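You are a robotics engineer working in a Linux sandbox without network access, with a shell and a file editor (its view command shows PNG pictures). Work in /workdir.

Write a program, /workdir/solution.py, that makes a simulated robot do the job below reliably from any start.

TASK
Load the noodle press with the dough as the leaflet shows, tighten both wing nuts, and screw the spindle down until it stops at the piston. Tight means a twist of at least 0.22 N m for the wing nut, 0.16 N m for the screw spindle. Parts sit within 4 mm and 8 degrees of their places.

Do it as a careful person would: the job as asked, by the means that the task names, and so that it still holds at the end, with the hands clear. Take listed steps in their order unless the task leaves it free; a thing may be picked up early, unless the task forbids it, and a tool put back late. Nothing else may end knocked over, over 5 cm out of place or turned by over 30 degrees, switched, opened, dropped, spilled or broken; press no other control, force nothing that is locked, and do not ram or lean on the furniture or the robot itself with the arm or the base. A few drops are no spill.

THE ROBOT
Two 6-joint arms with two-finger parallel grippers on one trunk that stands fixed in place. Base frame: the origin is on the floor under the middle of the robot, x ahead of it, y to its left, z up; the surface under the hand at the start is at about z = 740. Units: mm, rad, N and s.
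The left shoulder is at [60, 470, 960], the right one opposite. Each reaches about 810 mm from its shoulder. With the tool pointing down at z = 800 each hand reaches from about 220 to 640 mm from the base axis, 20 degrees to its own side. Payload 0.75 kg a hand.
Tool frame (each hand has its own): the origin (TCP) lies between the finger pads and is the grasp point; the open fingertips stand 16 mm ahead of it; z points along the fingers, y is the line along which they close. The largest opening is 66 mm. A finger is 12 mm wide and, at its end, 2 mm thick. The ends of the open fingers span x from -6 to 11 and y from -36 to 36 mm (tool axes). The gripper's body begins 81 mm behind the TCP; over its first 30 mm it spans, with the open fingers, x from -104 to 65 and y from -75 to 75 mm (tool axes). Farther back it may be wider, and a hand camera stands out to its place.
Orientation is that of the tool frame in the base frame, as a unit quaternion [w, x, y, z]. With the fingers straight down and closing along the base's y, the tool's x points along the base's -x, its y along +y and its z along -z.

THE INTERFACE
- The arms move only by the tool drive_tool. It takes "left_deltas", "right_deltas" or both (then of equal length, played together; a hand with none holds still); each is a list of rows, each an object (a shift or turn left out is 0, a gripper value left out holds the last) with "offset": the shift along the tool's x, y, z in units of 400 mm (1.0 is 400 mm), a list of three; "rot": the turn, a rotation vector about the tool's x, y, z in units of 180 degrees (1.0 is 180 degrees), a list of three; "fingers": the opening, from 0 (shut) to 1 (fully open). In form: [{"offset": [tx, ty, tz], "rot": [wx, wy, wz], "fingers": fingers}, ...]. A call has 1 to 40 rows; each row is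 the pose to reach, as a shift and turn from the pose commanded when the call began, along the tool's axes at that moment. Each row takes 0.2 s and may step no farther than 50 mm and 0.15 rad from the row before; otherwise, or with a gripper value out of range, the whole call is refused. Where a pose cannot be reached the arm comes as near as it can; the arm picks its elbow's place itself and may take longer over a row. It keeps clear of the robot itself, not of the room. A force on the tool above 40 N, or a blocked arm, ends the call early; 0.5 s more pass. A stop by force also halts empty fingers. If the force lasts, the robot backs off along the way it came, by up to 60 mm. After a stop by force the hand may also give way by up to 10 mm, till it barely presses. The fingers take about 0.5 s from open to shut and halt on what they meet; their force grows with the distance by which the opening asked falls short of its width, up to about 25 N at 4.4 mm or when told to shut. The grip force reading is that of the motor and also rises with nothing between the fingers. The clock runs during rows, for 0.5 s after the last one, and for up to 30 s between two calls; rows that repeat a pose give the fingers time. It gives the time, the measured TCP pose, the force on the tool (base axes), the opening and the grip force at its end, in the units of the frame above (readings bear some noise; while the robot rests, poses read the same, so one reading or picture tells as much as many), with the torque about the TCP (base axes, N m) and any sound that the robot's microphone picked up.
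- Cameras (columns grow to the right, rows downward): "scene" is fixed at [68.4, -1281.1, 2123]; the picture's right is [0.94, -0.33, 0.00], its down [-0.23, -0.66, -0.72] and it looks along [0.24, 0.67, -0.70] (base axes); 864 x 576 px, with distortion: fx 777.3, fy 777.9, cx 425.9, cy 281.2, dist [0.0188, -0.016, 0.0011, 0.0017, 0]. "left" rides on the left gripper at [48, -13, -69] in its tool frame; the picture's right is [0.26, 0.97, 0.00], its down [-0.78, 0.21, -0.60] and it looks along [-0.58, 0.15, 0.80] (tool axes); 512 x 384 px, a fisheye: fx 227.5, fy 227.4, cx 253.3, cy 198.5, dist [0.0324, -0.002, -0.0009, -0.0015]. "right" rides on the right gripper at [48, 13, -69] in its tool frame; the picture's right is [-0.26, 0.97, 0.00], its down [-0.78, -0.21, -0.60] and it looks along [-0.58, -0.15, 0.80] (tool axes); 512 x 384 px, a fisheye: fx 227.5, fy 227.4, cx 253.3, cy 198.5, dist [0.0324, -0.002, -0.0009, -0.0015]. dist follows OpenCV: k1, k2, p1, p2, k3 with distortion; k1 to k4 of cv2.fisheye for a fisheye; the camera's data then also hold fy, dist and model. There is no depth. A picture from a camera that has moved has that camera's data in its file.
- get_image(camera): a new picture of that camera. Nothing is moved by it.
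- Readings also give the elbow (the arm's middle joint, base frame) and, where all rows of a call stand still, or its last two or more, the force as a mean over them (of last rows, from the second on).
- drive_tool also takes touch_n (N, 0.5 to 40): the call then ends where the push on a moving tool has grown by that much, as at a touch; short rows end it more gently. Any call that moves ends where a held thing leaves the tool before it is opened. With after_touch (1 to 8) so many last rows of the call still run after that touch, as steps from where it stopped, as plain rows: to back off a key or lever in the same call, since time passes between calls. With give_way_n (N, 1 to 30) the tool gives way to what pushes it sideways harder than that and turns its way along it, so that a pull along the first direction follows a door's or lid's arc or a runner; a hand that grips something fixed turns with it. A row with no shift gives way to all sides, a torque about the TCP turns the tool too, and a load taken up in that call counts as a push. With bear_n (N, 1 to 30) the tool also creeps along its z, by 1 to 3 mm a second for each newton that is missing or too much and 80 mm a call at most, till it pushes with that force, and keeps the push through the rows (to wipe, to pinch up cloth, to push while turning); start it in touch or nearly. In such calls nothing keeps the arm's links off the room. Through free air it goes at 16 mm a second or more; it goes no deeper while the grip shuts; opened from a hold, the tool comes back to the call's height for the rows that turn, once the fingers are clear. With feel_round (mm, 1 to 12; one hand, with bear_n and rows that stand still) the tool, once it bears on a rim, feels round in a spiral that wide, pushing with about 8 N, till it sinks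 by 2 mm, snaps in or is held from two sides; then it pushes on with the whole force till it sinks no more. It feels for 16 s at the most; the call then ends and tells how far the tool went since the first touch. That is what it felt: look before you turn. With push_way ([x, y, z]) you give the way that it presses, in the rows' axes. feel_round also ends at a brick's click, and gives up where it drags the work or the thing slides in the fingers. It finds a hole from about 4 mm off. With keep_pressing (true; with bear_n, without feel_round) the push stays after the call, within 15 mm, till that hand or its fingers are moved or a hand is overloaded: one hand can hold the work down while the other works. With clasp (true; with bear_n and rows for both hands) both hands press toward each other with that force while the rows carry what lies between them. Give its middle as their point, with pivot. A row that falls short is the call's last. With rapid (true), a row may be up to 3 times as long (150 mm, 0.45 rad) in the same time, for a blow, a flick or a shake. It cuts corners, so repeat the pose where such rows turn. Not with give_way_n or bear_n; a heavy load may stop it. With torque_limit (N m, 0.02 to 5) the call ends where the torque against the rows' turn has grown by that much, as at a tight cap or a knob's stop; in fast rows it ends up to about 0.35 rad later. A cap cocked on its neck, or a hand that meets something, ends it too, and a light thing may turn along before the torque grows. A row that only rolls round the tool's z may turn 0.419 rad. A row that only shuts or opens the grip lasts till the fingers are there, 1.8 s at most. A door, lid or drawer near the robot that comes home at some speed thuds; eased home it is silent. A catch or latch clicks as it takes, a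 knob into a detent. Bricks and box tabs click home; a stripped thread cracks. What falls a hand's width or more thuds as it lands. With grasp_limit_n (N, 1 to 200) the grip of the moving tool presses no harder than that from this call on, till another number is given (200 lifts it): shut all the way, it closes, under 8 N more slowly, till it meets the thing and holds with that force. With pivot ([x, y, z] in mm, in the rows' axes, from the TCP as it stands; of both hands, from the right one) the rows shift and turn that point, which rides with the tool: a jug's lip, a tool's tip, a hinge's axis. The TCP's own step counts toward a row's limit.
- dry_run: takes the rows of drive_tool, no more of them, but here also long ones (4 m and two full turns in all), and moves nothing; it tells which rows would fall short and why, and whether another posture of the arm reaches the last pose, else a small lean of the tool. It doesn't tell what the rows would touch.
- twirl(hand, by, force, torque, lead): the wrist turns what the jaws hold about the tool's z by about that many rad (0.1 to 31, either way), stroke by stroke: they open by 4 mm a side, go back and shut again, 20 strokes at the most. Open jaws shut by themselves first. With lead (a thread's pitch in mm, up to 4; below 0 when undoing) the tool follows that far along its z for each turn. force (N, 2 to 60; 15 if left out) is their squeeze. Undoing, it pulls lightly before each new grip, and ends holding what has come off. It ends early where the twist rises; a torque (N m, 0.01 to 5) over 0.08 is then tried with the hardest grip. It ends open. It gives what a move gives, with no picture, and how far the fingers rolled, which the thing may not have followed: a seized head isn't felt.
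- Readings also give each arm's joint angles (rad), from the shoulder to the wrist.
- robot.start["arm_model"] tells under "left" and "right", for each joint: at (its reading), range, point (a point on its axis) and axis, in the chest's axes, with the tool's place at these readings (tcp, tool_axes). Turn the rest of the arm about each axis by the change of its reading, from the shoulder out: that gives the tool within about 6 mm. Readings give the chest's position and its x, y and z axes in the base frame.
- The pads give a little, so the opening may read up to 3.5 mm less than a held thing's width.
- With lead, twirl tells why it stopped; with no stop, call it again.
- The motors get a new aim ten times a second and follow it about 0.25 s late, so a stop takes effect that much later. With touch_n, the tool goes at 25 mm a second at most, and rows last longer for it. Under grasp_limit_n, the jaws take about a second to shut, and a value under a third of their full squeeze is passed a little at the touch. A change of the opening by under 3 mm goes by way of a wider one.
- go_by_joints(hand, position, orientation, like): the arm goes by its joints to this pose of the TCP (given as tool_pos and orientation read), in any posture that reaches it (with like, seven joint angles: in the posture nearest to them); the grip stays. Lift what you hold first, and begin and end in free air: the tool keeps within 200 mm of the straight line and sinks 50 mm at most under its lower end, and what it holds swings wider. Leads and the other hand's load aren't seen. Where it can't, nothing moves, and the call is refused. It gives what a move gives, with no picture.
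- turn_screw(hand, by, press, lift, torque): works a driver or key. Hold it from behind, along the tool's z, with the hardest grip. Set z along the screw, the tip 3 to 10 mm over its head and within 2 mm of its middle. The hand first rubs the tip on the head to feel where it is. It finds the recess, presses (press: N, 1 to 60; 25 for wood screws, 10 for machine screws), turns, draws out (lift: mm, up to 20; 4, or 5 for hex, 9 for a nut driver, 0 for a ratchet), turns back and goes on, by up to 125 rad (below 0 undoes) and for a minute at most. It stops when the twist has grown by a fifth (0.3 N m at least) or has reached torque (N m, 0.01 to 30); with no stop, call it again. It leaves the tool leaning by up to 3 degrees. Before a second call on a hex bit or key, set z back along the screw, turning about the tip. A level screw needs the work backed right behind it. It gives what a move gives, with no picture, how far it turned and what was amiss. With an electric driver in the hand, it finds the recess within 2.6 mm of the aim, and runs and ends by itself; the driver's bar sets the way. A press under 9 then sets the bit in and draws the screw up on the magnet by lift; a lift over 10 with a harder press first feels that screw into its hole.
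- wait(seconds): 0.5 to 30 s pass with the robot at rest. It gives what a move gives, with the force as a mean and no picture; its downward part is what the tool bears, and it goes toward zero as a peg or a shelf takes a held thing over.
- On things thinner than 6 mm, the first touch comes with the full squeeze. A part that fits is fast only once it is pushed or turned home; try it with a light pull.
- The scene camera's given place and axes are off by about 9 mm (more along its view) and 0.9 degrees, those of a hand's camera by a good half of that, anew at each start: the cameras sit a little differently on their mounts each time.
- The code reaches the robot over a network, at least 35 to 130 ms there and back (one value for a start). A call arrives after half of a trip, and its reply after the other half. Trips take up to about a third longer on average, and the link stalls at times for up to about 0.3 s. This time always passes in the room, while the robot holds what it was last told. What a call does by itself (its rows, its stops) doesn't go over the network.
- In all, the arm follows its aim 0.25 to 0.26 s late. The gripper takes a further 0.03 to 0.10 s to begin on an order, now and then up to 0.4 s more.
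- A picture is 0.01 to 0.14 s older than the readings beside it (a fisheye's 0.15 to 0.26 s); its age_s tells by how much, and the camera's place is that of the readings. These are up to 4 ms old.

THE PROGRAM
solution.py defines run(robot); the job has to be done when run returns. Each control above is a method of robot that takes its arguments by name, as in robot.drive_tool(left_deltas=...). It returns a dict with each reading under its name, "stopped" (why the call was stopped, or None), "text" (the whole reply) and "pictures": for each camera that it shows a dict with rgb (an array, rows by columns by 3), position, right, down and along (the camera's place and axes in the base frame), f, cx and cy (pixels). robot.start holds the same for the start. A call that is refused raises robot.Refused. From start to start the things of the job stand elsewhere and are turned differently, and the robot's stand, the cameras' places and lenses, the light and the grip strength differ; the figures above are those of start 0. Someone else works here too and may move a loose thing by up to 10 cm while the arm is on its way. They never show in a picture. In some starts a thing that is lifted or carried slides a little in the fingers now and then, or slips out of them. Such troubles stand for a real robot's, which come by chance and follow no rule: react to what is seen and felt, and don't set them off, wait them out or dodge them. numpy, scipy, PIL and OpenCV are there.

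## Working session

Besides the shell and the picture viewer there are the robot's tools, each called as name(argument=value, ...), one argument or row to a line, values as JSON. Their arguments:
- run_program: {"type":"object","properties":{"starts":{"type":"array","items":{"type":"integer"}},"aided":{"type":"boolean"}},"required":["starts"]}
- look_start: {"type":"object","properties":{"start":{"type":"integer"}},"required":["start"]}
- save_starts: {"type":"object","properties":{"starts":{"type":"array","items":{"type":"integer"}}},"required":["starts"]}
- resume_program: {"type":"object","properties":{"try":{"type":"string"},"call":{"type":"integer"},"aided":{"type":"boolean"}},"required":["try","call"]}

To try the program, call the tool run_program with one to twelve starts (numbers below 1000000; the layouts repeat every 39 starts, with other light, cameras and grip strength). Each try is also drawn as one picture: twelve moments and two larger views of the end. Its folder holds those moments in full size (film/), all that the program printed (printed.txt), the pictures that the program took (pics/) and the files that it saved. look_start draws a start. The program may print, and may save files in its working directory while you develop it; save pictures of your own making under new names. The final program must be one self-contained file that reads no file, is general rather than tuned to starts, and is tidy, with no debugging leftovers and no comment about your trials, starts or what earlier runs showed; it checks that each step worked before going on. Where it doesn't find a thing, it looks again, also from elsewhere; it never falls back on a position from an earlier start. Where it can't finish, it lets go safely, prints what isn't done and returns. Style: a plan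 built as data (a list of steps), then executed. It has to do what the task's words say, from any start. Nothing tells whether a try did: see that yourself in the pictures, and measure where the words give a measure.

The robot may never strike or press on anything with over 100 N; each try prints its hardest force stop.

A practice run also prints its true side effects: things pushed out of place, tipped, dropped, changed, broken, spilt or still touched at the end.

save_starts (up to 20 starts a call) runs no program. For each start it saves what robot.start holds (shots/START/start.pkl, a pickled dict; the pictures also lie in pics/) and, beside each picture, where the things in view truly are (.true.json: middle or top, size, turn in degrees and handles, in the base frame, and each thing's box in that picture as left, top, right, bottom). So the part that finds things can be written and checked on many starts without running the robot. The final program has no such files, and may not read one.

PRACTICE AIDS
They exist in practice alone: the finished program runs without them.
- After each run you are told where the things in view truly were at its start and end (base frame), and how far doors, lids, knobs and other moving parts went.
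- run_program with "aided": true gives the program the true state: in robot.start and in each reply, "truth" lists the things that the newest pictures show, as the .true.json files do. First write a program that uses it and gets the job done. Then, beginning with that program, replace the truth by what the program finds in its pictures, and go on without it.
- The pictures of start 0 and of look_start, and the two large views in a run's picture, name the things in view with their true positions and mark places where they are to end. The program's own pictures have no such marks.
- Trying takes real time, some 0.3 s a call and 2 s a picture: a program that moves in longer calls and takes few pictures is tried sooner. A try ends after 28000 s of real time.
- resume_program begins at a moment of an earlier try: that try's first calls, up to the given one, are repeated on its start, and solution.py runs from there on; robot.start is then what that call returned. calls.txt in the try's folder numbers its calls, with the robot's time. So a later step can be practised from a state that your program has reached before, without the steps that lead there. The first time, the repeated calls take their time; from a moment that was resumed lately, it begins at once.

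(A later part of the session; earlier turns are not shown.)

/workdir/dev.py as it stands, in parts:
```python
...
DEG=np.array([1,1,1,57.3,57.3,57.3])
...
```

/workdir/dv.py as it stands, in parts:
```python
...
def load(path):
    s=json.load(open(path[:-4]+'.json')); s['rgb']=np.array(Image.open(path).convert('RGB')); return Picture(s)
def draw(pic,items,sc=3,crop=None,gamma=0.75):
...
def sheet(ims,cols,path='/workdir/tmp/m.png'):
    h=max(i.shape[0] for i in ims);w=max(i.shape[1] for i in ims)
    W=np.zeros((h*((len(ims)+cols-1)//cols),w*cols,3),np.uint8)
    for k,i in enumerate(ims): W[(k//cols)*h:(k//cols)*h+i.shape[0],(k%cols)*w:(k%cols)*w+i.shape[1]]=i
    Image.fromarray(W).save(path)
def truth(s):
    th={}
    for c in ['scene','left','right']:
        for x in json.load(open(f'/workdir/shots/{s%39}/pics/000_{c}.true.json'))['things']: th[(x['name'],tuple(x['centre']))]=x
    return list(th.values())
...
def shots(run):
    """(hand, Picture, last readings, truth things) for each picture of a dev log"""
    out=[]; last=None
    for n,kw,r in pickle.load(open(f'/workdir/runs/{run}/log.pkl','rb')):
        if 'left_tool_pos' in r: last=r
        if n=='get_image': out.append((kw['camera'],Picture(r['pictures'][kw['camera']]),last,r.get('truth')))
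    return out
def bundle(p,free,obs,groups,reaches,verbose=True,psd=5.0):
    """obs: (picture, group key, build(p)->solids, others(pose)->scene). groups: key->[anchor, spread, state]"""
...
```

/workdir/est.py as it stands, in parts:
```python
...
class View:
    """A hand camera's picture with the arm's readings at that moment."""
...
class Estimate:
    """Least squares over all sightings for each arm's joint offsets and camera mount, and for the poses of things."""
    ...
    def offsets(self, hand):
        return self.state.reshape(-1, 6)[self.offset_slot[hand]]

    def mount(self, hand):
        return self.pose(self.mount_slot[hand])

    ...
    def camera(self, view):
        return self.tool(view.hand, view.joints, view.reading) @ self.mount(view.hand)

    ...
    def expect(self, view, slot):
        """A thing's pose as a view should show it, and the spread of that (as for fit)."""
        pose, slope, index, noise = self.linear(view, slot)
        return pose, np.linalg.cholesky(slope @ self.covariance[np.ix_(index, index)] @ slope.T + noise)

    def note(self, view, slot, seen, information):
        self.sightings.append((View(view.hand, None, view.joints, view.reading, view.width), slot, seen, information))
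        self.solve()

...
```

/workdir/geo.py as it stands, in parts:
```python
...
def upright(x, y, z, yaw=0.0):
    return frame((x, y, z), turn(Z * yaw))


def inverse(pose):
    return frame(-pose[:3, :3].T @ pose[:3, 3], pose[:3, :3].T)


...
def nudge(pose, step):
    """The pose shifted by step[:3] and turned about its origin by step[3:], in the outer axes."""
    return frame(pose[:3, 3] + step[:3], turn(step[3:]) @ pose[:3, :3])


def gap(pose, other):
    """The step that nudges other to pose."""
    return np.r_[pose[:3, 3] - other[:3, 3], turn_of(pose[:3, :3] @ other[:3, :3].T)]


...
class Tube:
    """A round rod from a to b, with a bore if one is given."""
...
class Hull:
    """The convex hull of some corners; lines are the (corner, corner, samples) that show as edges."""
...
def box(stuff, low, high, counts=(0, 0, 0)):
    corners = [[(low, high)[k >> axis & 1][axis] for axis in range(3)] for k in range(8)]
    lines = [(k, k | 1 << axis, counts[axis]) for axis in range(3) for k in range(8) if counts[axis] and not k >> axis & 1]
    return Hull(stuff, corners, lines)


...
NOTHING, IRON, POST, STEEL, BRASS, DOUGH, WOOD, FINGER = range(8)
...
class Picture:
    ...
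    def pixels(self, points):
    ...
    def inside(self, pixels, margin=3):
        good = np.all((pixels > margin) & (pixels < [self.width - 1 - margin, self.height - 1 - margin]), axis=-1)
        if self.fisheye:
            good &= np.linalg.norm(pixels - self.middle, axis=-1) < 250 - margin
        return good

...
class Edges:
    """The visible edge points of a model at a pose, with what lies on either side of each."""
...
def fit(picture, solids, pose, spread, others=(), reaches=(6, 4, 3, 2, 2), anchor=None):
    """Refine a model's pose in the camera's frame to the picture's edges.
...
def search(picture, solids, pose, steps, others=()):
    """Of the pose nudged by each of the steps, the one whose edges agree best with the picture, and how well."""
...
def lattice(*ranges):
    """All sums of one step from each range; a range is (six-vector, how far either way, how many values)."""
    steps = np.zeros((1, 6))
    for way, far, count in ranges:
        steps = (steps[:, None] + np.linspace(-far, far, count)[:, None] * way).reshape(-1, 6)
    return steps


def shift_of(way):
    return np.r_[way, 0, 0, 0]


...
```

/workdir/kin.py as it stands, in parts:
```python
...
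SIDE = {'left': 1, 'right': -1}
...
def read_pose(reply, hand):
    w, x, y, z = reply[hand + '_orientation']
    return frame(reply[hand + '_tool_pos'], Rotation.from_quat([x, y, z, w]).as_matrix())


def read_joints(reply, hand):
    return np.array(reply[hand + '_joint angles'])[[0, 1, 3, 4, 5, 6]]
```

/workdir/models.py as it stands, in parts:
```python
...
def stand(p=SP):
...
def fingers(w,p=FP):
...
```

View /workdir/tmp/m.png

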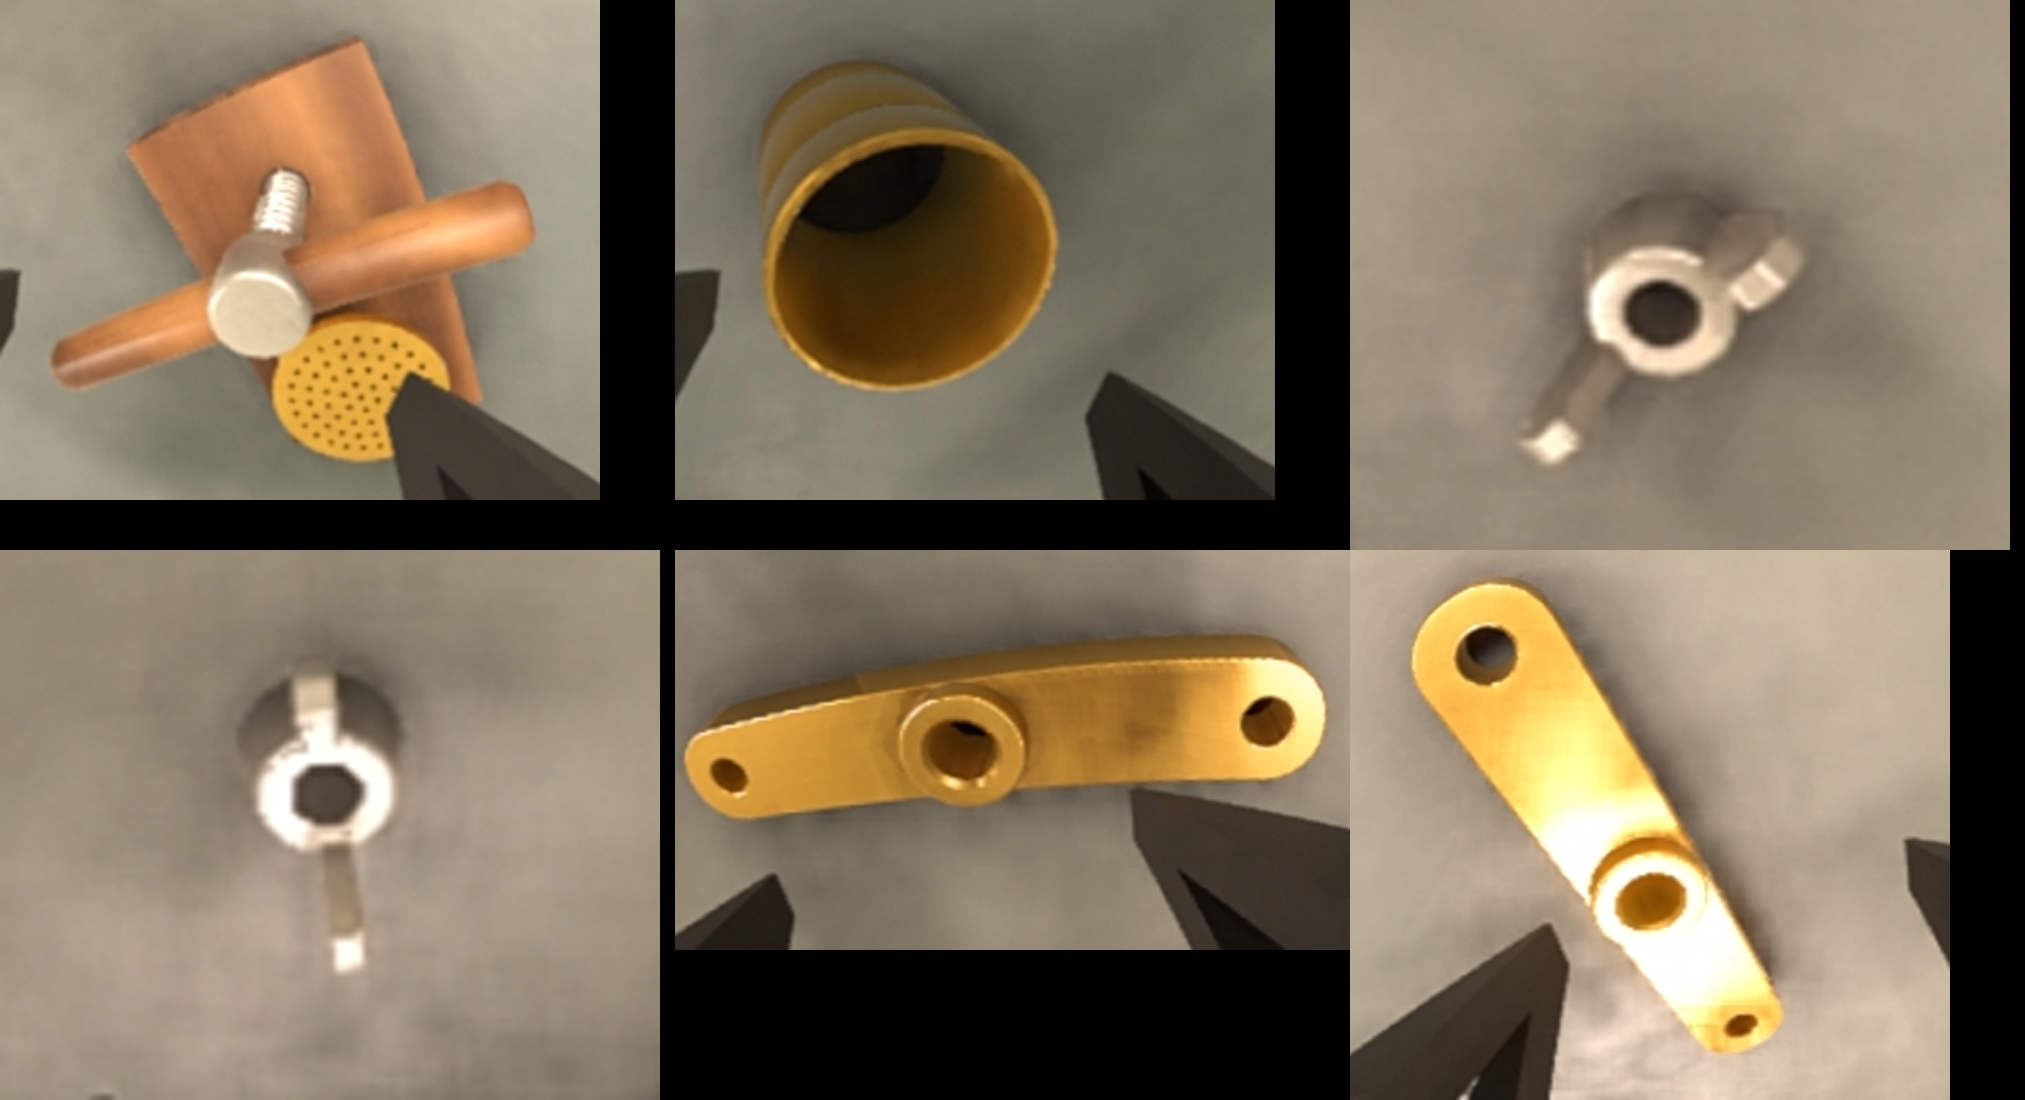

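```bash
cd /workdir && cat >> models.py <<'E'

PP=dict(dr=26.5,dh=4.0, br=27.0,bi=25.0,bh=70.0, gr=22.0,gh=45.0, pr=24.0,ph=8.0,sr=8.0,sh=45.0,
        bl=58.0,bw=13.0,bt=12.0,hr=5.0,or_=12.0,oi=6.0,oh=20.0,
        n0=9.0,n1=7.0,ni=3.5,nh=14.0,wt=1.7,wx0=15.0,wx1=19.0,wz=24.0,wz1=21.0,wz0=14.0,
        tr=6.0,ur=9.5,u0=68.0,u1=91.0,hz=80.0,h0=7.5,h1=6.5,hl=50.0, kh=20.0,kx=60.,ky=35.)
def O(p): return type('o',(),p)
def disc(p=PP):
    g=O(p); return [Tube(BRASS,(0,0,0),(0,0,g.dh),g.dr,count=(60,2))]
def barrel(p=PP):
    g=O(p); return [Tube(BRASS,(0,0,0),(0,0,g.bh),g.br,g.bi,count=(60,16))]
def dough(p=PP):
    g=O(p); return [Tube(DOUGH,(0,0,0),(0,0,g.gh),g.gr,count=(50,12))]
def piston(p=PP):
    g=O(p); return [Tube(BRASS,(0,0,0),(0,0,g.ph),g.pr,count=(60,2)),Tube(BRASS,(0,0,g.ph),(0,0,g.sh),g.sr,rims=(1,),count=(24,10))]
def bar(p=PP):
    g=O(p); s=[Tube(BRASS,(0,0,0),(0,0,g.oh),g.or_,g.oi,rims=(1,),count=(32,2))]
    for k in (-1,1):
        s+=[Tube(BRASS,(k*g.bl,0,0),(k*g.bl,0,g.bt),g.bw,g.hr,count=(32,2)),box(BRASS,(k*7,-g.bw,0),(k*(g.bl-6),g.bw,g.bt),(14,0,0))]
    return s
def nut(p=PP):
    g=O(p); s=[Tube(STEEL,(0,0,0),(0,0,1),g.n0,rims=(0,),count=(20,1)),Tube(STEEL,(0,0,1),(0,0,g.nh),g.n1,g.ni,rims=(1,),count=(24,0))]
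    for k in (-1,1):
        side=[(7,3),(7,g.wz0),(g.wx0,g.wz),(g.wx1,g.wz1)]
        s.append(Hull(STEEL,[(k*x,y,z) for y in (-g.wt,g.wt) for x,z in side],[(1,2,6),(5,6,6),(2,3,2),(6,7,2),(2,6,2),(3,7,2),(0,3,5),(4,7,5)]))
    return s
def spindle(p=PP):
    g=O(p); s=[Tube(STEEL,(0,0,0),(0,0,g.u0),g.tr,rims=(0,),count=(16,16)),Tube(STEEL,(0,0,g.u0),(0,0,g.u1),g.ur,rims=(1,),count=(30,5))]
    for k in (-1,1):
        s+=[Tube(WOOD,(k*9,0,g.hz),(k*30,0,g.hz),g.h0,rims=(),count=(8,10)),Tube(WOOD,(k*30,0,g.hz),(k*g.hl,0,g.hz),g.h1,rims=(1,),count=(16,10))]
    return s
def block(p=PP):
    g=O(p); return [box(WOOD,(-g.kx,-g.ky,0),(g.kx,g.ky,g.kh),(20,12,3))]
MODELS={'noodle disc':disc,'press barrel':barrel,'rice dough roll':dough,'piston':piston,'bridge bar':bar,'wing nut':nut,'screw spindle':spindle,'parts block':block}
def true_pose(t):
    c=t['centre']
    if t['name']=='press stand':
        y=math.radians(t['yaw']+90); return upright(c[0]-24*math.cos(y),c[1]-24*math.sin(y),740,y)
    return upright(c[0],c[1],t['foot_top_z'][0],math.radians(t['yaw']))
E
cat > tmp/cal6.py <<'E'
import sys,time; sys.path.insert(0,'/workdir')
from dv import *; from models import *; from est import *
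V=pickle.load(open('tmp/views.pkl','rb')); out=[]
ST=stand()
for s in (0,8,16,35):
    S=shots(f'006_start{s}')
    M={h:[v[2] for k,v in V.items() if k[:2]==(s,h)][0] for h in SIDE}
    E=Estimate(M); th=truth(s)
    st=E.add(true_pose([t for t in th if t['name']=='press stand'][0]),[.5,.5,.3,.001,.001,.005])
    t0=time.time()
    for (ss,h,k),(T,r,_,_) in V.items():
        if ss!=s: continue
        p=S[k][1]; v=View(h,p,read_joints(r,h),read_pose(r,h),r[h+'_grip_width'])
        P,sp=E.expect(v,st)
        T2,sh,I=fit(p,ST,T,np.diag([10,10,10,.1,.1,.1]),[(fingers(66),inverse(M[h]))],reaches=(3,2))
        E.note(v,st,T2,I)
        print(s,h,k,round(sh,2),gap(T2,P)*DEG,np.sqrt((sp**2).sum(1))*DEG)
    print(s,time.time()-t0,[E.offsets(h)*57.3 for h in SIDE])
    for k,(h,p,r,_) in enumerate(S):
        if h=='scene': continue
        v=View(h,p,read_joints(r,h),read_pose(r,h),r[h+'_grip_width'])
        out.append((s,k,h,E.camera(v),E.mount(h),v.width))
pickle.dump(out,open('tmp/cams.pkl','wb'))
E
python3 tmp/cal6.py | head -56
```

```text
0 left 7 0.77 [ 2.84  6.12  4.05 -0.97  0.75 -0.04] [25.67 22.89 15.48  2.54  2.9   4.82]
0 left 8 0.76 [-0.98  0.3   1.02 -0.26 -0.06  0.18] [2.58 1.93 1.42 0.4  0.55 0.3 ]
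0 left 9 0.76 [-2.74 -0.85  1.19 -0.14 -0.11 -0.51] [1.39 1.18 1.4  0.24 0.26 0.23]
0 left 10 0.74 [-1.85 -0.42  0.58 -0.42 -0.25 -0.32] [1.54 1.3  1.2  0.26 0.25 0.23]
0 left 11 0.76 [-0.09  1.13 -0.69 -0.25  0.07 -0.16] [1.34 1.09 0.95 0.23 0.22 0.22]
0 left 12 0.74 [-1.09 -1.16 -0.38  0.05 -0.18  0.01] [1.29 1.24 0.84 0.24 0.22 0.2 ]
0 left 13 0.78 [-0.92  0.66 -0.32 -0.19 -0.13 -0.08] [1.18 1.09 0.92 0.22 0.21 0.2 ]
0 left 14 0.76 [-1.38 -1.05  0.5  -0.06 -0.12 -0.31] [1.21 1.08 0.86 0.21 0.22 0.2 ]
0 left 15 0.75 [-0.02  0.2  -0.68 -0.15  0.13  0.02] [1.18 0.99 0.94 0.21 0.21 0.2 ]
0 left 16 0.77 [-0.32  0.47 -0.19 -0.07  0.02  0.09] [1.22 0.94 1.05 0.2  0.23 0.19]
0 left 17 0.72 [ 0.42 -1.59  0.14  0.03  0.07 -0.11] [1.34 1.2  0.77 0.22 0.21 0.21]
0 left 18 0.68 [ 0.21 -1.09  0.58  0.04  0.2   0.07] [1.24 1.2  0.74 0.21 0.21 0.2 ]
0 right 35 0.79 [-15.21  16.77  13.    -1.68  -6.77   4.72] [18.51 29.65 26.62  3.49  3.35  3.83]
0 right 36 0.79 [-3.24  1.02 -0.26 -0.07 -0.56 -0.16] [1.78 1.37 1.63 0.29 0.27 0.31]
0 right 37 0.78 [ 2.09 -1.54  0.22  0.02  0.12  0.  ] [1.44 1.29 1.06 0.25 0.24 0.23]
0 right 38 0.78 [ 0.17 -0.69 -1.19 -0.01 -0.09  0.13] [1.57 1.3  0.95 0.24 0.25 0.22]
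0 right 39 0.78 [ 1.69 -0.98  0.21 -0.2   0.07  0.16] [1.77 1.52 1.1  0.25 0.3  0.21]
0 right 40 0.81 [-0.93  2.03  0.95 -0.33 -0.19 -0.18] [1.51 1.29 1.06 0.24 0.22 0.21]
0 right 42 0.83 [-4.01 -2.22  0.06  0.04 -0.26 -0.31] [1.66 1.31 1.23 0.25 0.24 0.22]
0 right 43 0.81 [-1.31 -0.07  0.38 -0.15 -0.03 -0.17] [1.33 1.16 1.02 0.23 0.22 0.21]
0 right 44 0.79 [ 0.78 -1.36 -0.64  0.3   0.03  0.03] [1.27 1.19 0.68 0.21 0.21 0.2 ]
0 right 45 0.79 [ 0.26 -0.57 -0.55  0.14 -0.01 -0.07] [1.16 0.94 0.84 0.2  0.21 0.19]
0 right 46 0.83 [ 2.19 -0.99 -1.28 -0.01  0.42  0.19] [1.17 1.23 0.7  0.21 0.2  0.19]
0 0.7950923442840576 [array([ 0.14,  0.44, -0.72, -1.01,  1.74,  0.18]), array([ 0.75,  0.77, -0.73, -2.81,  1.6 , -5.68])]
8 left 7 0.83 [11.65 19.23  6.17 -3.87  2.71 -0.5 ] [17.99 29.96 20.43  3.81  3.23  3.63]
8 left 8 0.75 [-0.06 -0.57  0.34 -0.    0.28 -0.12] [1.71 1.46 1.28 0.33 0.3  0.31]
8 left 9 0.79 [-0.18 -0.41 -0.13  0.3   0.15  0.17] [1.33 1.27 1.01 0.24 0.24 0.23]
8 left 10 0.79 [-0.48 -0.11  0.51  0.1   0.17 -0.15] [1.36 1.18 0.96 0.24 0.24 0.21]
8 left 11 0.81 [-1.11 -0.78  0.81 -0.33  0.25 -0.22] [1.52 1.21 1.2  0.23 0.23 0.27]
8 left 12 0.77 [-1.15 -0.35 -0.02 -0.05 -0.05 -0.05] [1.52 1.36 0.87 0.23 0.23 0.21]
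8 left 13 0.8 [ 0.23  0.37 -0.73 -0.1   0.04 -0.12] [1.51 1.41 0.78 0.25 0.22 0.22]
8 left 14 0.8 [-0.24  1.27  1.68 -0.61 -0.01 -0.04] [1.3  1.09 1.   0.23 0.21 0.21]
8 left 15 0.76 [ 1.58 -0.94 -1.5  -0.05  0.28  0.07] [1.37 1.13 1.08 0.23 0.22 0.2 ]
8 left 16 0.72 [-0.05 -1.56 -0.67 -0.05  0.08 -0.26] [1.44 1.28 0.79 0.23 0.22 0.21]
8 left 17 0.78 [-1.04  0.32  0.43 -0.28 -0.27 -0.08] [1.22 1.17 0.96 0.22 0.21 0.2 ]
8 left 18 0.77 [ 1.17 -0.23 -0.49 -0.1   0.   -0.03] [1.06 0.98 0.88 0.21 0.2  0.19]
8 right 32 0.8 [-1.98  6.1  -3.27 -2.5  -0.57  0.32] [21.77 26.62 17.12  2.73  3.74  4.08]
8 right 33 0.77 [-1.3  -0.39 -1.22 -0.01 -0.21 -0.22] [2.06 2.14 2.15 0.42 0.31 0.33]
8 right 34 0.78 [ 2.11  2.6   0.23 -0.3   0.04  0.28] [1.31 1.13 1.28 0.24 0.26 0.24]
8 right 35 0.82 [ 1.5  -1.85 -0.92  0.13  0.12 -0.05] [1.26 1.2  1.12 0.24 0.23 0.21]
8 right 36 0.81 [ 1.4  -0.59 -1.63  0.06  0.18  0.1 ] [1.41 1.3  1.18 0.25 0.22 0.22]
8 right 37 0.81 [-0.96 -0.02 -0.55 -0.09 -0.11 -0.01] [1.46 1.24 1.07 0.24 0.24 0.21]
8 right 38 0.82 [ 2.09  0.29  0.14 -0.22  0.19  0.3 ] [1.23 0.97 1.01 0.21 0.2  0.2 ]
8 right 39 0.82 [ 1.54 -2.1  -1.1   0.29  0.17  0.02] [1.29 1.08 0.91 0.22 0.22 0.19]
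8 right 40 0.83 [-0.52 -1.39 -0.59  0.19  0.1   0.01] [1.54 1.48 1.07 0.26 0.28 0.22]
8 right 41 0.79 [-0.17 -1.96 -1.53  0.57 -0.11 -0.01] [1.52 1.26 0.94 0.24 0.23 0.22]
8 right 42 0.8 [ 0.61 -0.73 -1.25  0.39 -0.22 -0.07] [1.21 1.03 0.83 0.22 0.21 0.21]
8 right 43 0.74 [-1.81 -1.23 -0.4   0.31 -0.32 -0.07] [1.22 1.16 0.61 0.21 0.2  0.2 ]
8 0.8193755149841309 [array([ 1.35,  0.73, -0.68, -4.4 ,  0.69,  0.48]), array([ 2.35,  0.66, -0.45, -5.71, -0.93,  5.18])]
16 left 7 0.77 [-2.02 -1.73 -2.07 -0.76 -1.24  0.89] [18.3  30.12 26.04  3.59  3.32  3.77]
16 left 8 0.79 [-2.74 -0.17 -0.28  0.06 -0.29 -0.24] [1.67 1.9  1.18 0.37 0.33 0.27]
16 left 9 0.8 [-2.37 -3.24 -1.27  0.15 -0.22 -0.15] [1.47 1.14 1.15 0.25 0.24 0.23]
16 left 10 0.8 [ 0.75  1.59  0.9  -0.31 -0.11 -0.09] [1.65 1.39 1.16 0.26 0.25 0.25]
16 left 11 0.8 [-2.5   0.97 -0.6  -0.12 -0.21 -0.38] [1.4  1.26 0.81 0.22 0.22 0.21]
16 left 12 0.82 [-1.71 -0.48 -1.53  0.09 -0.05 -0.24] [1.36 1.17 1.   0.24 0.21 0.21]
16 left 13 0.79 [-1.5   0.58 -0.62  0.16 -0.12 -0.32] [1.35 1.01 1.1  0.22 0.21 0.21]Exception ignored on flushing sys.stdout:
BrokenPipeError: [Errno 32] Broken pipe
```

```bash
cd /workdir && python3 tmp/cal6.py | grep array; cat > tmp/fitp.py <<'E'
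import sys,time; sys.path.insert(0,'/workdir')
from dv import *; from models import *; from est import *
C=pickle.load(open('tmp/cams.pkl','rb')); SH={s:shots(f'006_start{s}') for s in (0,8,16,35)}
def go(name,free,far,p=PP,show=12):
    obs=[];groups={}
    for s,k,h,cam,M,w in C:
        pic=SH[s][k][1]
        for t in truth(s):
            if t['name']!=name: continue
            T=inverse(cam)@true_pose(t); d=np.linalg.norm(T[:3,3])
            if d>far or T[2,3]<0 or not pic.inside(pic.pixels(T[:3,3]),20)[0]: continue
            R=cam[:3,:3].T; F=[(fingers(w),inverse(M))]
            sp=block_diag(R,R)@np.diag([2,2,1,.004,.004,.02])
            T2,m=search(pic,MODELS[name](p),T,lattice((shift_of(R@X),4,9),(shift_of(R@Y),4,9)),F)
            if len(Edges(pic,MODELS[name](p),T2,F).points)<30: continue
            groups[s,k,tuple(t['centre'])]=[T2,sp,np.zeros(6)]; obs.append((pic,(s,k,tuple(t['centre'])),MODELS[name],lambda T,F=F:F,d))
    obs=[o[:4] for o in sorted(obs,key=lambda o:o[4])]
    print(name,len(obs))
    p=bundle(p,free,obs,groups,(5,4,3,3,2,2))
    ims=[]
    for pic,k,b,o in obs[:show]:
        a,sp,st=groups[k]; T=nudge(a,sp@st); e=Edges(pic,b(p),T,o(T)); c=e.pixels.mean(0); r=int(np.abs(e.pixels-c).max()+8)
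        ims.append(draw(pic,[(e.pixels,(255,0,255))],230/r,(c[0]-r,c[1]-r,c[0]+r,c[1]+r),.9))
    return ims
if __name__=='__main__':
    ims=go('noodle disc',['dr'],260,show=4)+go('press barrel',['br','bi','bh'],330,show=4)+go('rice dough roll',['gr','gh'],400,show=4)+go('piston',['pr','ph','sr','sh'],400,show=4)
    sheet(ims,4)
E
python3 tmp/fitp.py
```

```text
0 0.7349739074707031 [array([ 0.14,  0.44, -0.72, -1.01,  1.74,  0.18]), array([ 0.75,  0.77, -0.73, -2.81,  1.6 , -5.68])]
8 0.8592557907104492 [array([ 1.35,  0.73, -0.68, -4.4 ,  0.69,  0.48]), array([ 2.35,  0.66, -0.45, -5.71, -0.93,  5.18])]
16 0.8072495460510254 [array([ 0.55,  0.23, -0.16, -1.48, -0.53,  2.29]), array([-1.08,  0.08, -0.31,  1.98,  1.02, -2.23])]
35 0.8063251972198486 [array([-0.29, -0.08, -0.16,  0.95,  0.64, -2.07]), array([ 1.08,  0.77, -0.78, -4.05,  1.22,  3.65])]
noodle disc 22
share 0.849 med 0.172
dict(dr=26.53, dh=4.00, br=27.00, bi=25.00, bh=70.00, gr=22.00, gh=45.00, pr=24.00, ph=8.00, sr=8.00, sh=45.00, bl=58.00, bw=13.00, bt=12.00, hr=5.00, or_=12.00, oi=6.00, oh=20.00, n0=9.00, n1=7.00, ni=3.50, nh=14.00, wt=1.70, wx0=15.00, wx1=19.00, wz=24.00, wz1=21.00, wz0=14.00, tr=6.00, ur=9.50, u0=68.00, u1=91.00, hz=80.00, h0=7.50, h1=6.50, hl=50.00, kh=20.00, kx=60.00, ky=35.00)
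{}
press barrel 20
share 0.775 med 0.336
dict(dr=26.50, dh=4.00, br=26.80, bi=24.94, bh=69.79, gr=22.00, gh=45.00, pr=24.00, ph=8.00, sr=8.00, sh=45.00, bl=58.00, bw=13.00, bt=12.00, hr=5.00, or_=12.00, oi=6.00, oh=20.00, n0=9.00, n1=7.00, ni=3.50, nh=14.00, wt=1.70, wx0=15.00, wx1=19.00, wz=24.00, wz1=21.00, wz0=14.00, tr=6.00, ur=9.50, u0=68.00, u1=91.00, hz=80.00, h0=7.50, h1=6.50, hl=50.00, kh=20.00, kx=60.00, ky=35.00)
{}
rice dough roll 44
share 0.819 med 0.256
dict(dr=26.50, dh=4.00, br=27.00, bi=25.00, bh=70.00, gr=22.08, gh=40.13, pr=24.00, ph=8.00, sr=8.00, sh=45.00, bl=58.00, bw=13.00, bt=12.00, hr=5.00, or_=12.00, oi=6.00, oh=20.00, n0=9.00, n1=7.00, ni=3.50, nh=14.00, wt=1.70, wx0=15.00, wx1=19.00, wz=24.00, wz1=21.00, wz0=14.00, tr=6.00, ur=9.50, u0=68.00, u1=91.00, hz=80.00, h0=7.50, h1=6.50, hl=50.00, kh=20.00, kx=60.00, ky=35.00)
{}
piston 67
share 0.747 med 0.294
dict(dr=26.50, dh=4.00, br=27.00, bi=25.00, bh=70.00, gr=22.00, gh=45.00, pr=24.09, ph=6.79, sr=8.78, sh=42.69, bl=58.00, bw=13.00, bt=12.00, hr=5.00, or_=12.00, oi=6.00, oh=20.00, n0=9.00, n1=7.00, ni=3.50, nh=14.00, wt=1.70, wx0=15.00, wx1=19.00, wz=24.00, wz1=21.00, wz0=14.00, tr=6.00, ur=9.50, u0=68.00, u1=91.00, hz=80.00, h0=7.50, h1=6.50, hl=50.00, kh=20.00, kx=60.00, ky=35.00)
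{}
```

View /workdir/tmp/m.png

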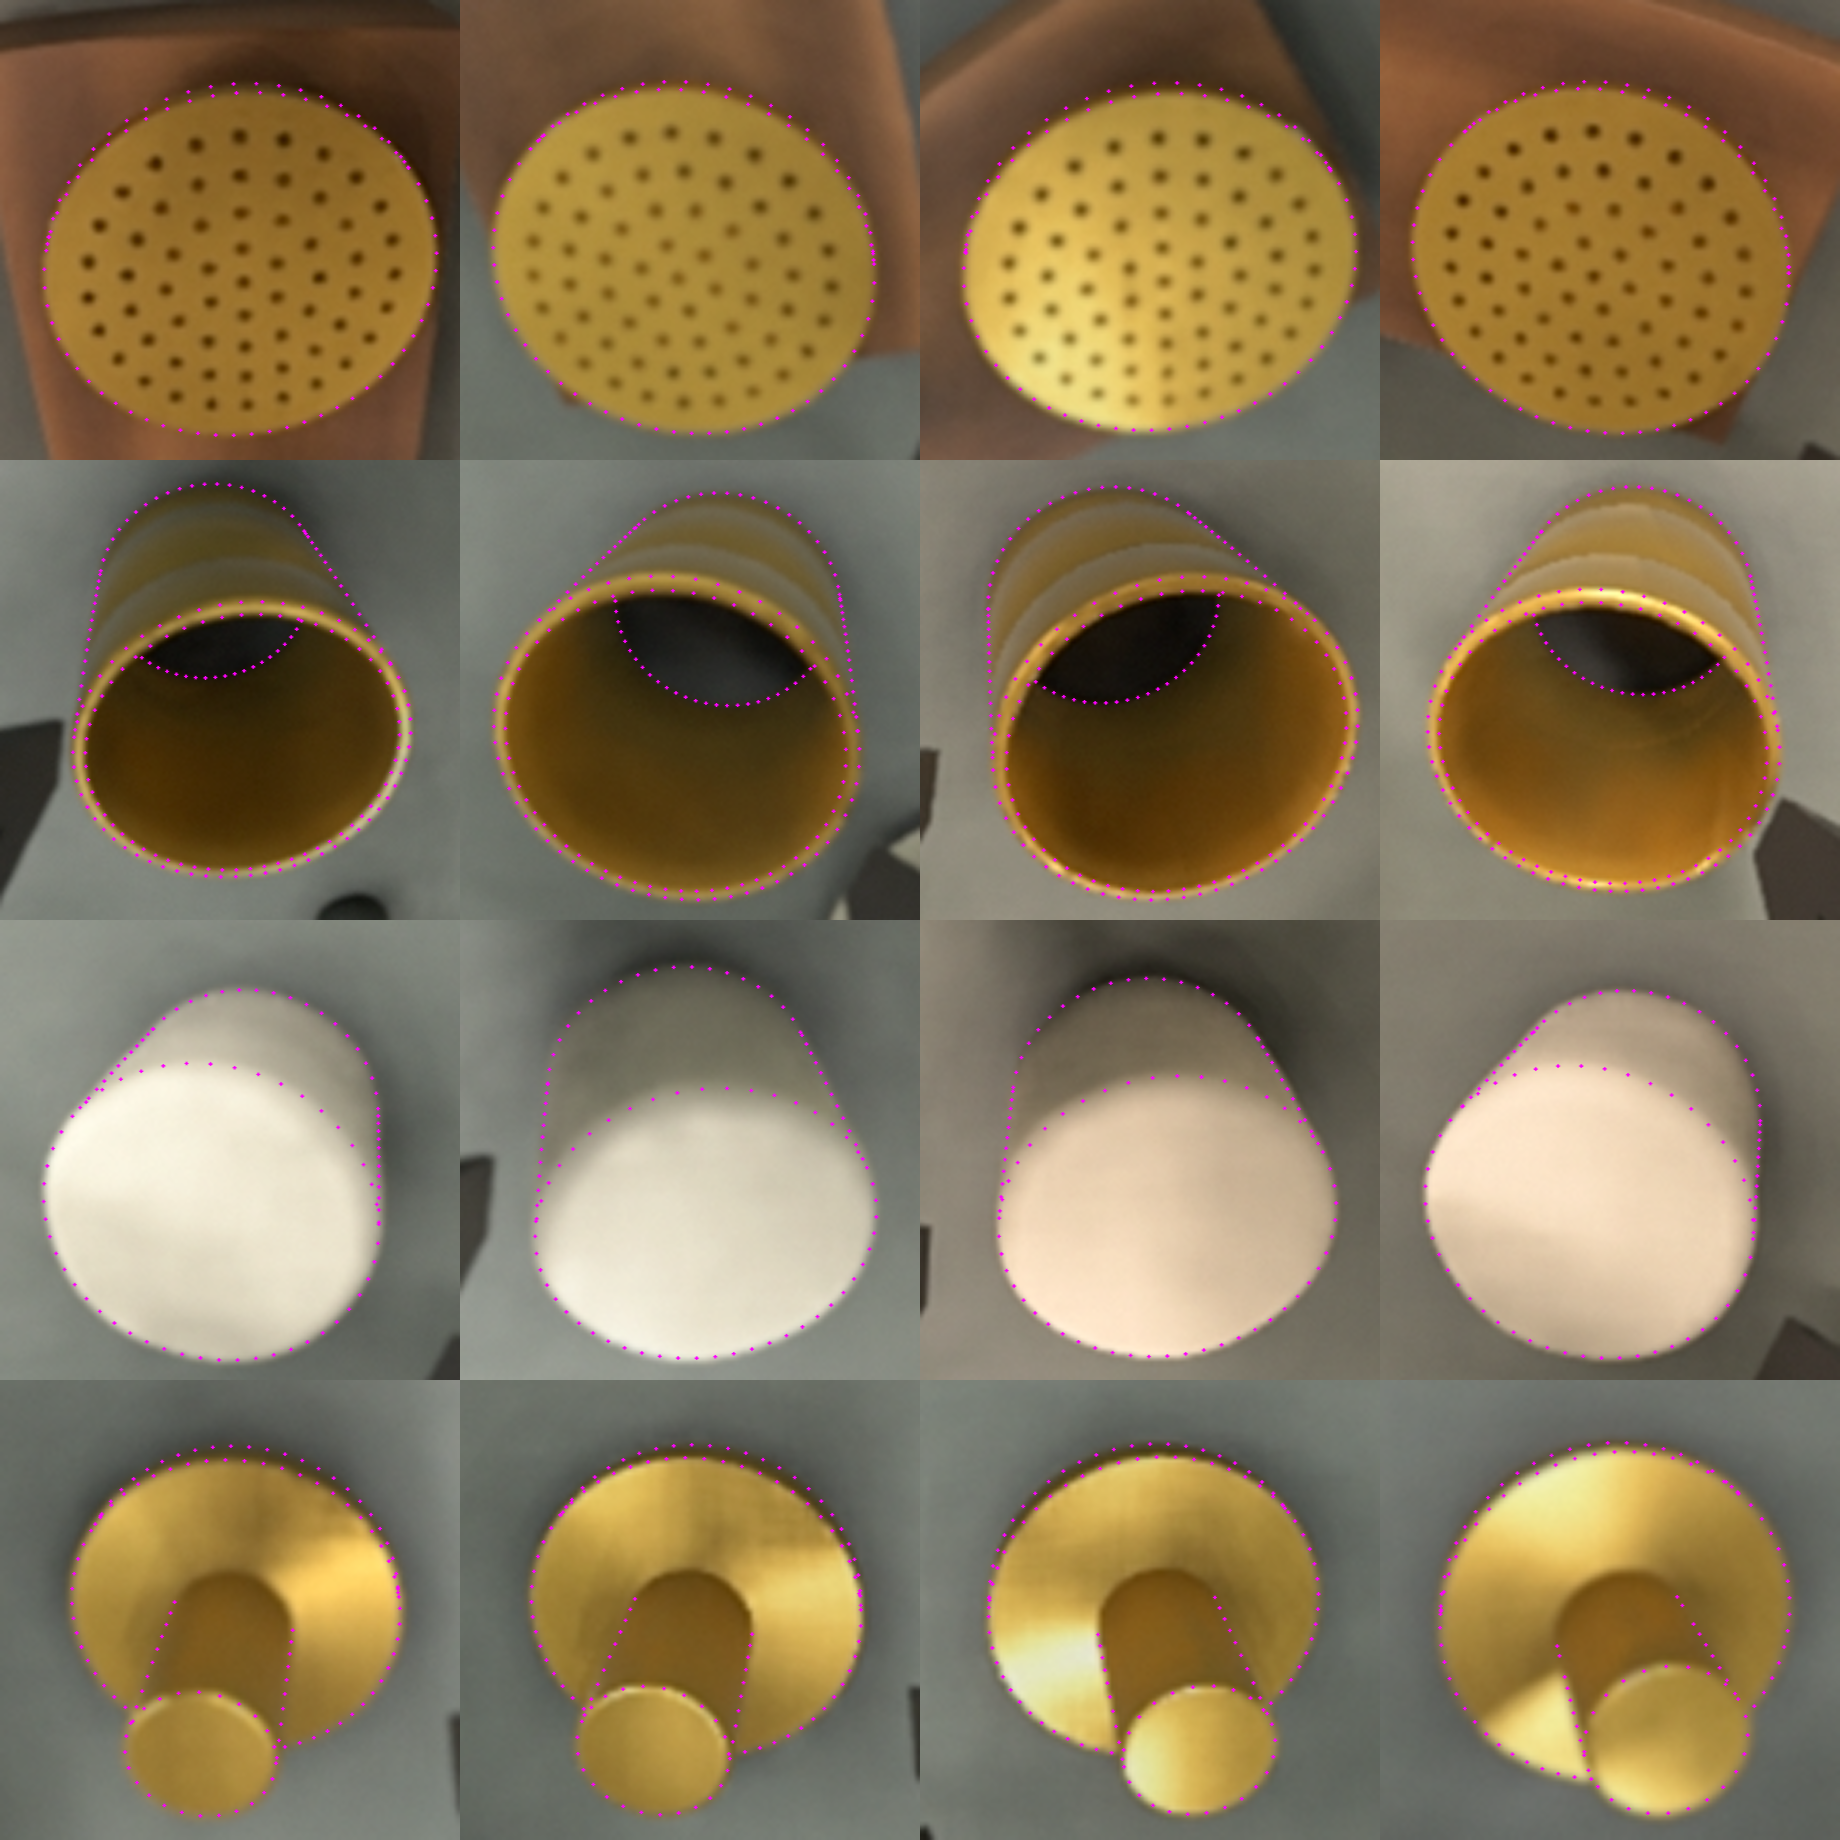

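```bash
cd /workdir && sed -i 's/^PP=dict(dr=26.5,dh=4.0, br=27.0,bi=25.0,bh=70.0, gr=22.0,gh=45.0, pr=24.0,ph=8.0,sr=8.0,sh=45.0,/PP=dict(dr=26.5,dh=4.0, br=26.8,bi=24.95,bh=69.8, gr=22.1,gh=40.2, pr=24.1,ph=6.8,sr=8.0,sk=9.0,s0=38.,sh=43.5,/' models.py && python3 - <<'E'
import re
s=open('/workdir/models.py').read()
s=s.replace("Tube(BRASS,(0,0,g.ph),(0,0,g.sh),g.sr,rims=(1,),count=(24,10))]","Tube(BRASS,(0,0,g.ph),(0,0,g.s0),g.sr,rims=(),count=(24,10)),Tube(BRASS,(0,0,g.s0),(0,0,g.sh),g.sk,rims=(1,),count=(24,2))]")
open('/workdir/models.py','w').write(s)
E
cat > tmp/a.py <<'E'
import sys; sys.path.insert(0,'/workdir/tmp')
from fitp import *
go('piston',['pr','ph','sr','sk','sh'],250,show=0)
ims=go('bridge bar',['bl','bw','bt','hr','or_','oi','oh'],260,show=4)+go('wing nut',['n0','n1','ni','nh','wt','wx0','wx1','wz','wz1','wz0'],240,show=8)+go('screw spindle',['tr','ur','u1','hz','h0','h1','hl'],260,show=4)+go('parts block',['kh','kx','ky'],300,show=4)
sheet(ims,5)
E
python3 tmp/a.py
```

```text
piston 13
share 0.816 med 0.179
dict(dr=26.50, dh=4.00, br=26.80, bi=24.95, bh=69.80, gr=22.10, gh=40.20, pr=24.11, ph=7.00, sr=8.88, sk=8.88, s0=38.00, sh=42.91, bl=58.00, bw=13.00, bt=12.00, hr=5.00, or_=12.00, oi=6.00, oh=20.00, n0=9.00, n1=7.00, ni=3.50, nh=14.00, wt=1.70, wx0=15.00, wx1=19.00, wz=24.00, wz1=21.00, wz0=14.00, tr=6.00, ur=9.50, u0=68.00, u1=91.00, hz=80.00, h0=7.50, h1=6.50, hl=50.00, kh=20.00, kx=60.00, ky=35.00)
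{}
bridge bar 19
share 0.779 med 0.306
dict(dr=26.50, dh=4.00, br=26.80, bi=24.95, bh=69.80, gr=22.10, gh=40.20, pr=24.10, ph=6.80, sr=8.00, sk=9.00, s0=38.00, sh=43.50, bl=57.99, bw=12.86, bt=12.61, hr=4.84, or_=12.35, oi=7.12, oh=18.55, n0=9.00, n1=7.00, ni=3.50, nh=14.00, wt=1.70, wx0=15.00, wx1=19.00, wz=24.00, wz1=21.00, wz0=14.00, tr=6.00, ur=9.50, u0=68.00, u1=91.00, hz=80.00, h0=7.50, h1=6.50, hl=50.00, kh=20.00, kx=60.00, ky=35.00)
{}
wing nut 38
share 0.684 med 0.374
dict(dr=26.50, dh=4.00, br=26.80, bi=24.95, bh=69.80, gr=22.10, gh=40.20, pr=24.10, ph=6.80, sr=8.00, sk=9.00, s0=38.00, sh=43.50, bl=58.00, bw=13.00, bt=12.00, hr=5.00, or_=12.00, oi=6.00, oh=20.00, n0=9.70, n1=7.82, ni=4.02, nh=11.89, wt=1.83, wx0=15.08, wx1=19.31, wz=25.09, wz1=15.78, wz0=15.22, tr=6.00, ur=9.50, u0=68.00, u1=91.00, hz=80.00, h0=7.50, h1=6.50, hl=50.00, kh=20.00, kx=60.00, ky=35.00)
{}
screw spindle 23
share 0.611 med 0.375
dict(dr=26.50, dh=4.00, br=26.80, bi=24.95, bh=69.80, gr=22.10, gh=40.20, pr=24.10, ph=6.80, sr=8.00, sk=9.00, s0=38.00, sh=43.50, bl=58.00, bw=13.00, bt=12.00, hr=5.00, or_=12.00, oi=6.00, oh=20.00, n0=9.00, n1=7.00, ni=3.50, nh=14.00, wt=1.70, wx0=15.00, wx1=19.00, wz=24.00, wz1=21.00, wz0=14.00, tr=5.97, ur=9.21, u0=68.00, u1=89.42, hz=81.10, h0=6.40, h1=6.35, hl=50.09, kh=20.00, kx=60.00, ky=35.00)
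{'u1': 0.34, 'hz': 0.36}
parts block 19
share 0.684 med 0.251
dict(dr=26.50, dh=4.00, br=26.80, bi=24.95, bh=69.80, gr=22.10, gh=40.20, pr=24.10, ph=6.80, sr=8.00, sk=9.00, s0=38.00, sh=43.50, bl=58.00, bw=13.00, bt=12.00, hr=5.00, or_=12.00, oi=6.00, oh=20.00, n0=9.00, n1=7.00, ni=3.50, nh=14.00, wt=1.70, wx0=15.00, wx1=19.00, wz=24.00, wz1=21.00, wz0=14.00, tr=6.00, ur=9.50, u0=68.00, u1=91.00, hz=80.00, h0=7.50, h1=6.50, hl=50.00, kh=22.15, kx=60.35, ky=35.28)
{'kh': 0.34}
```

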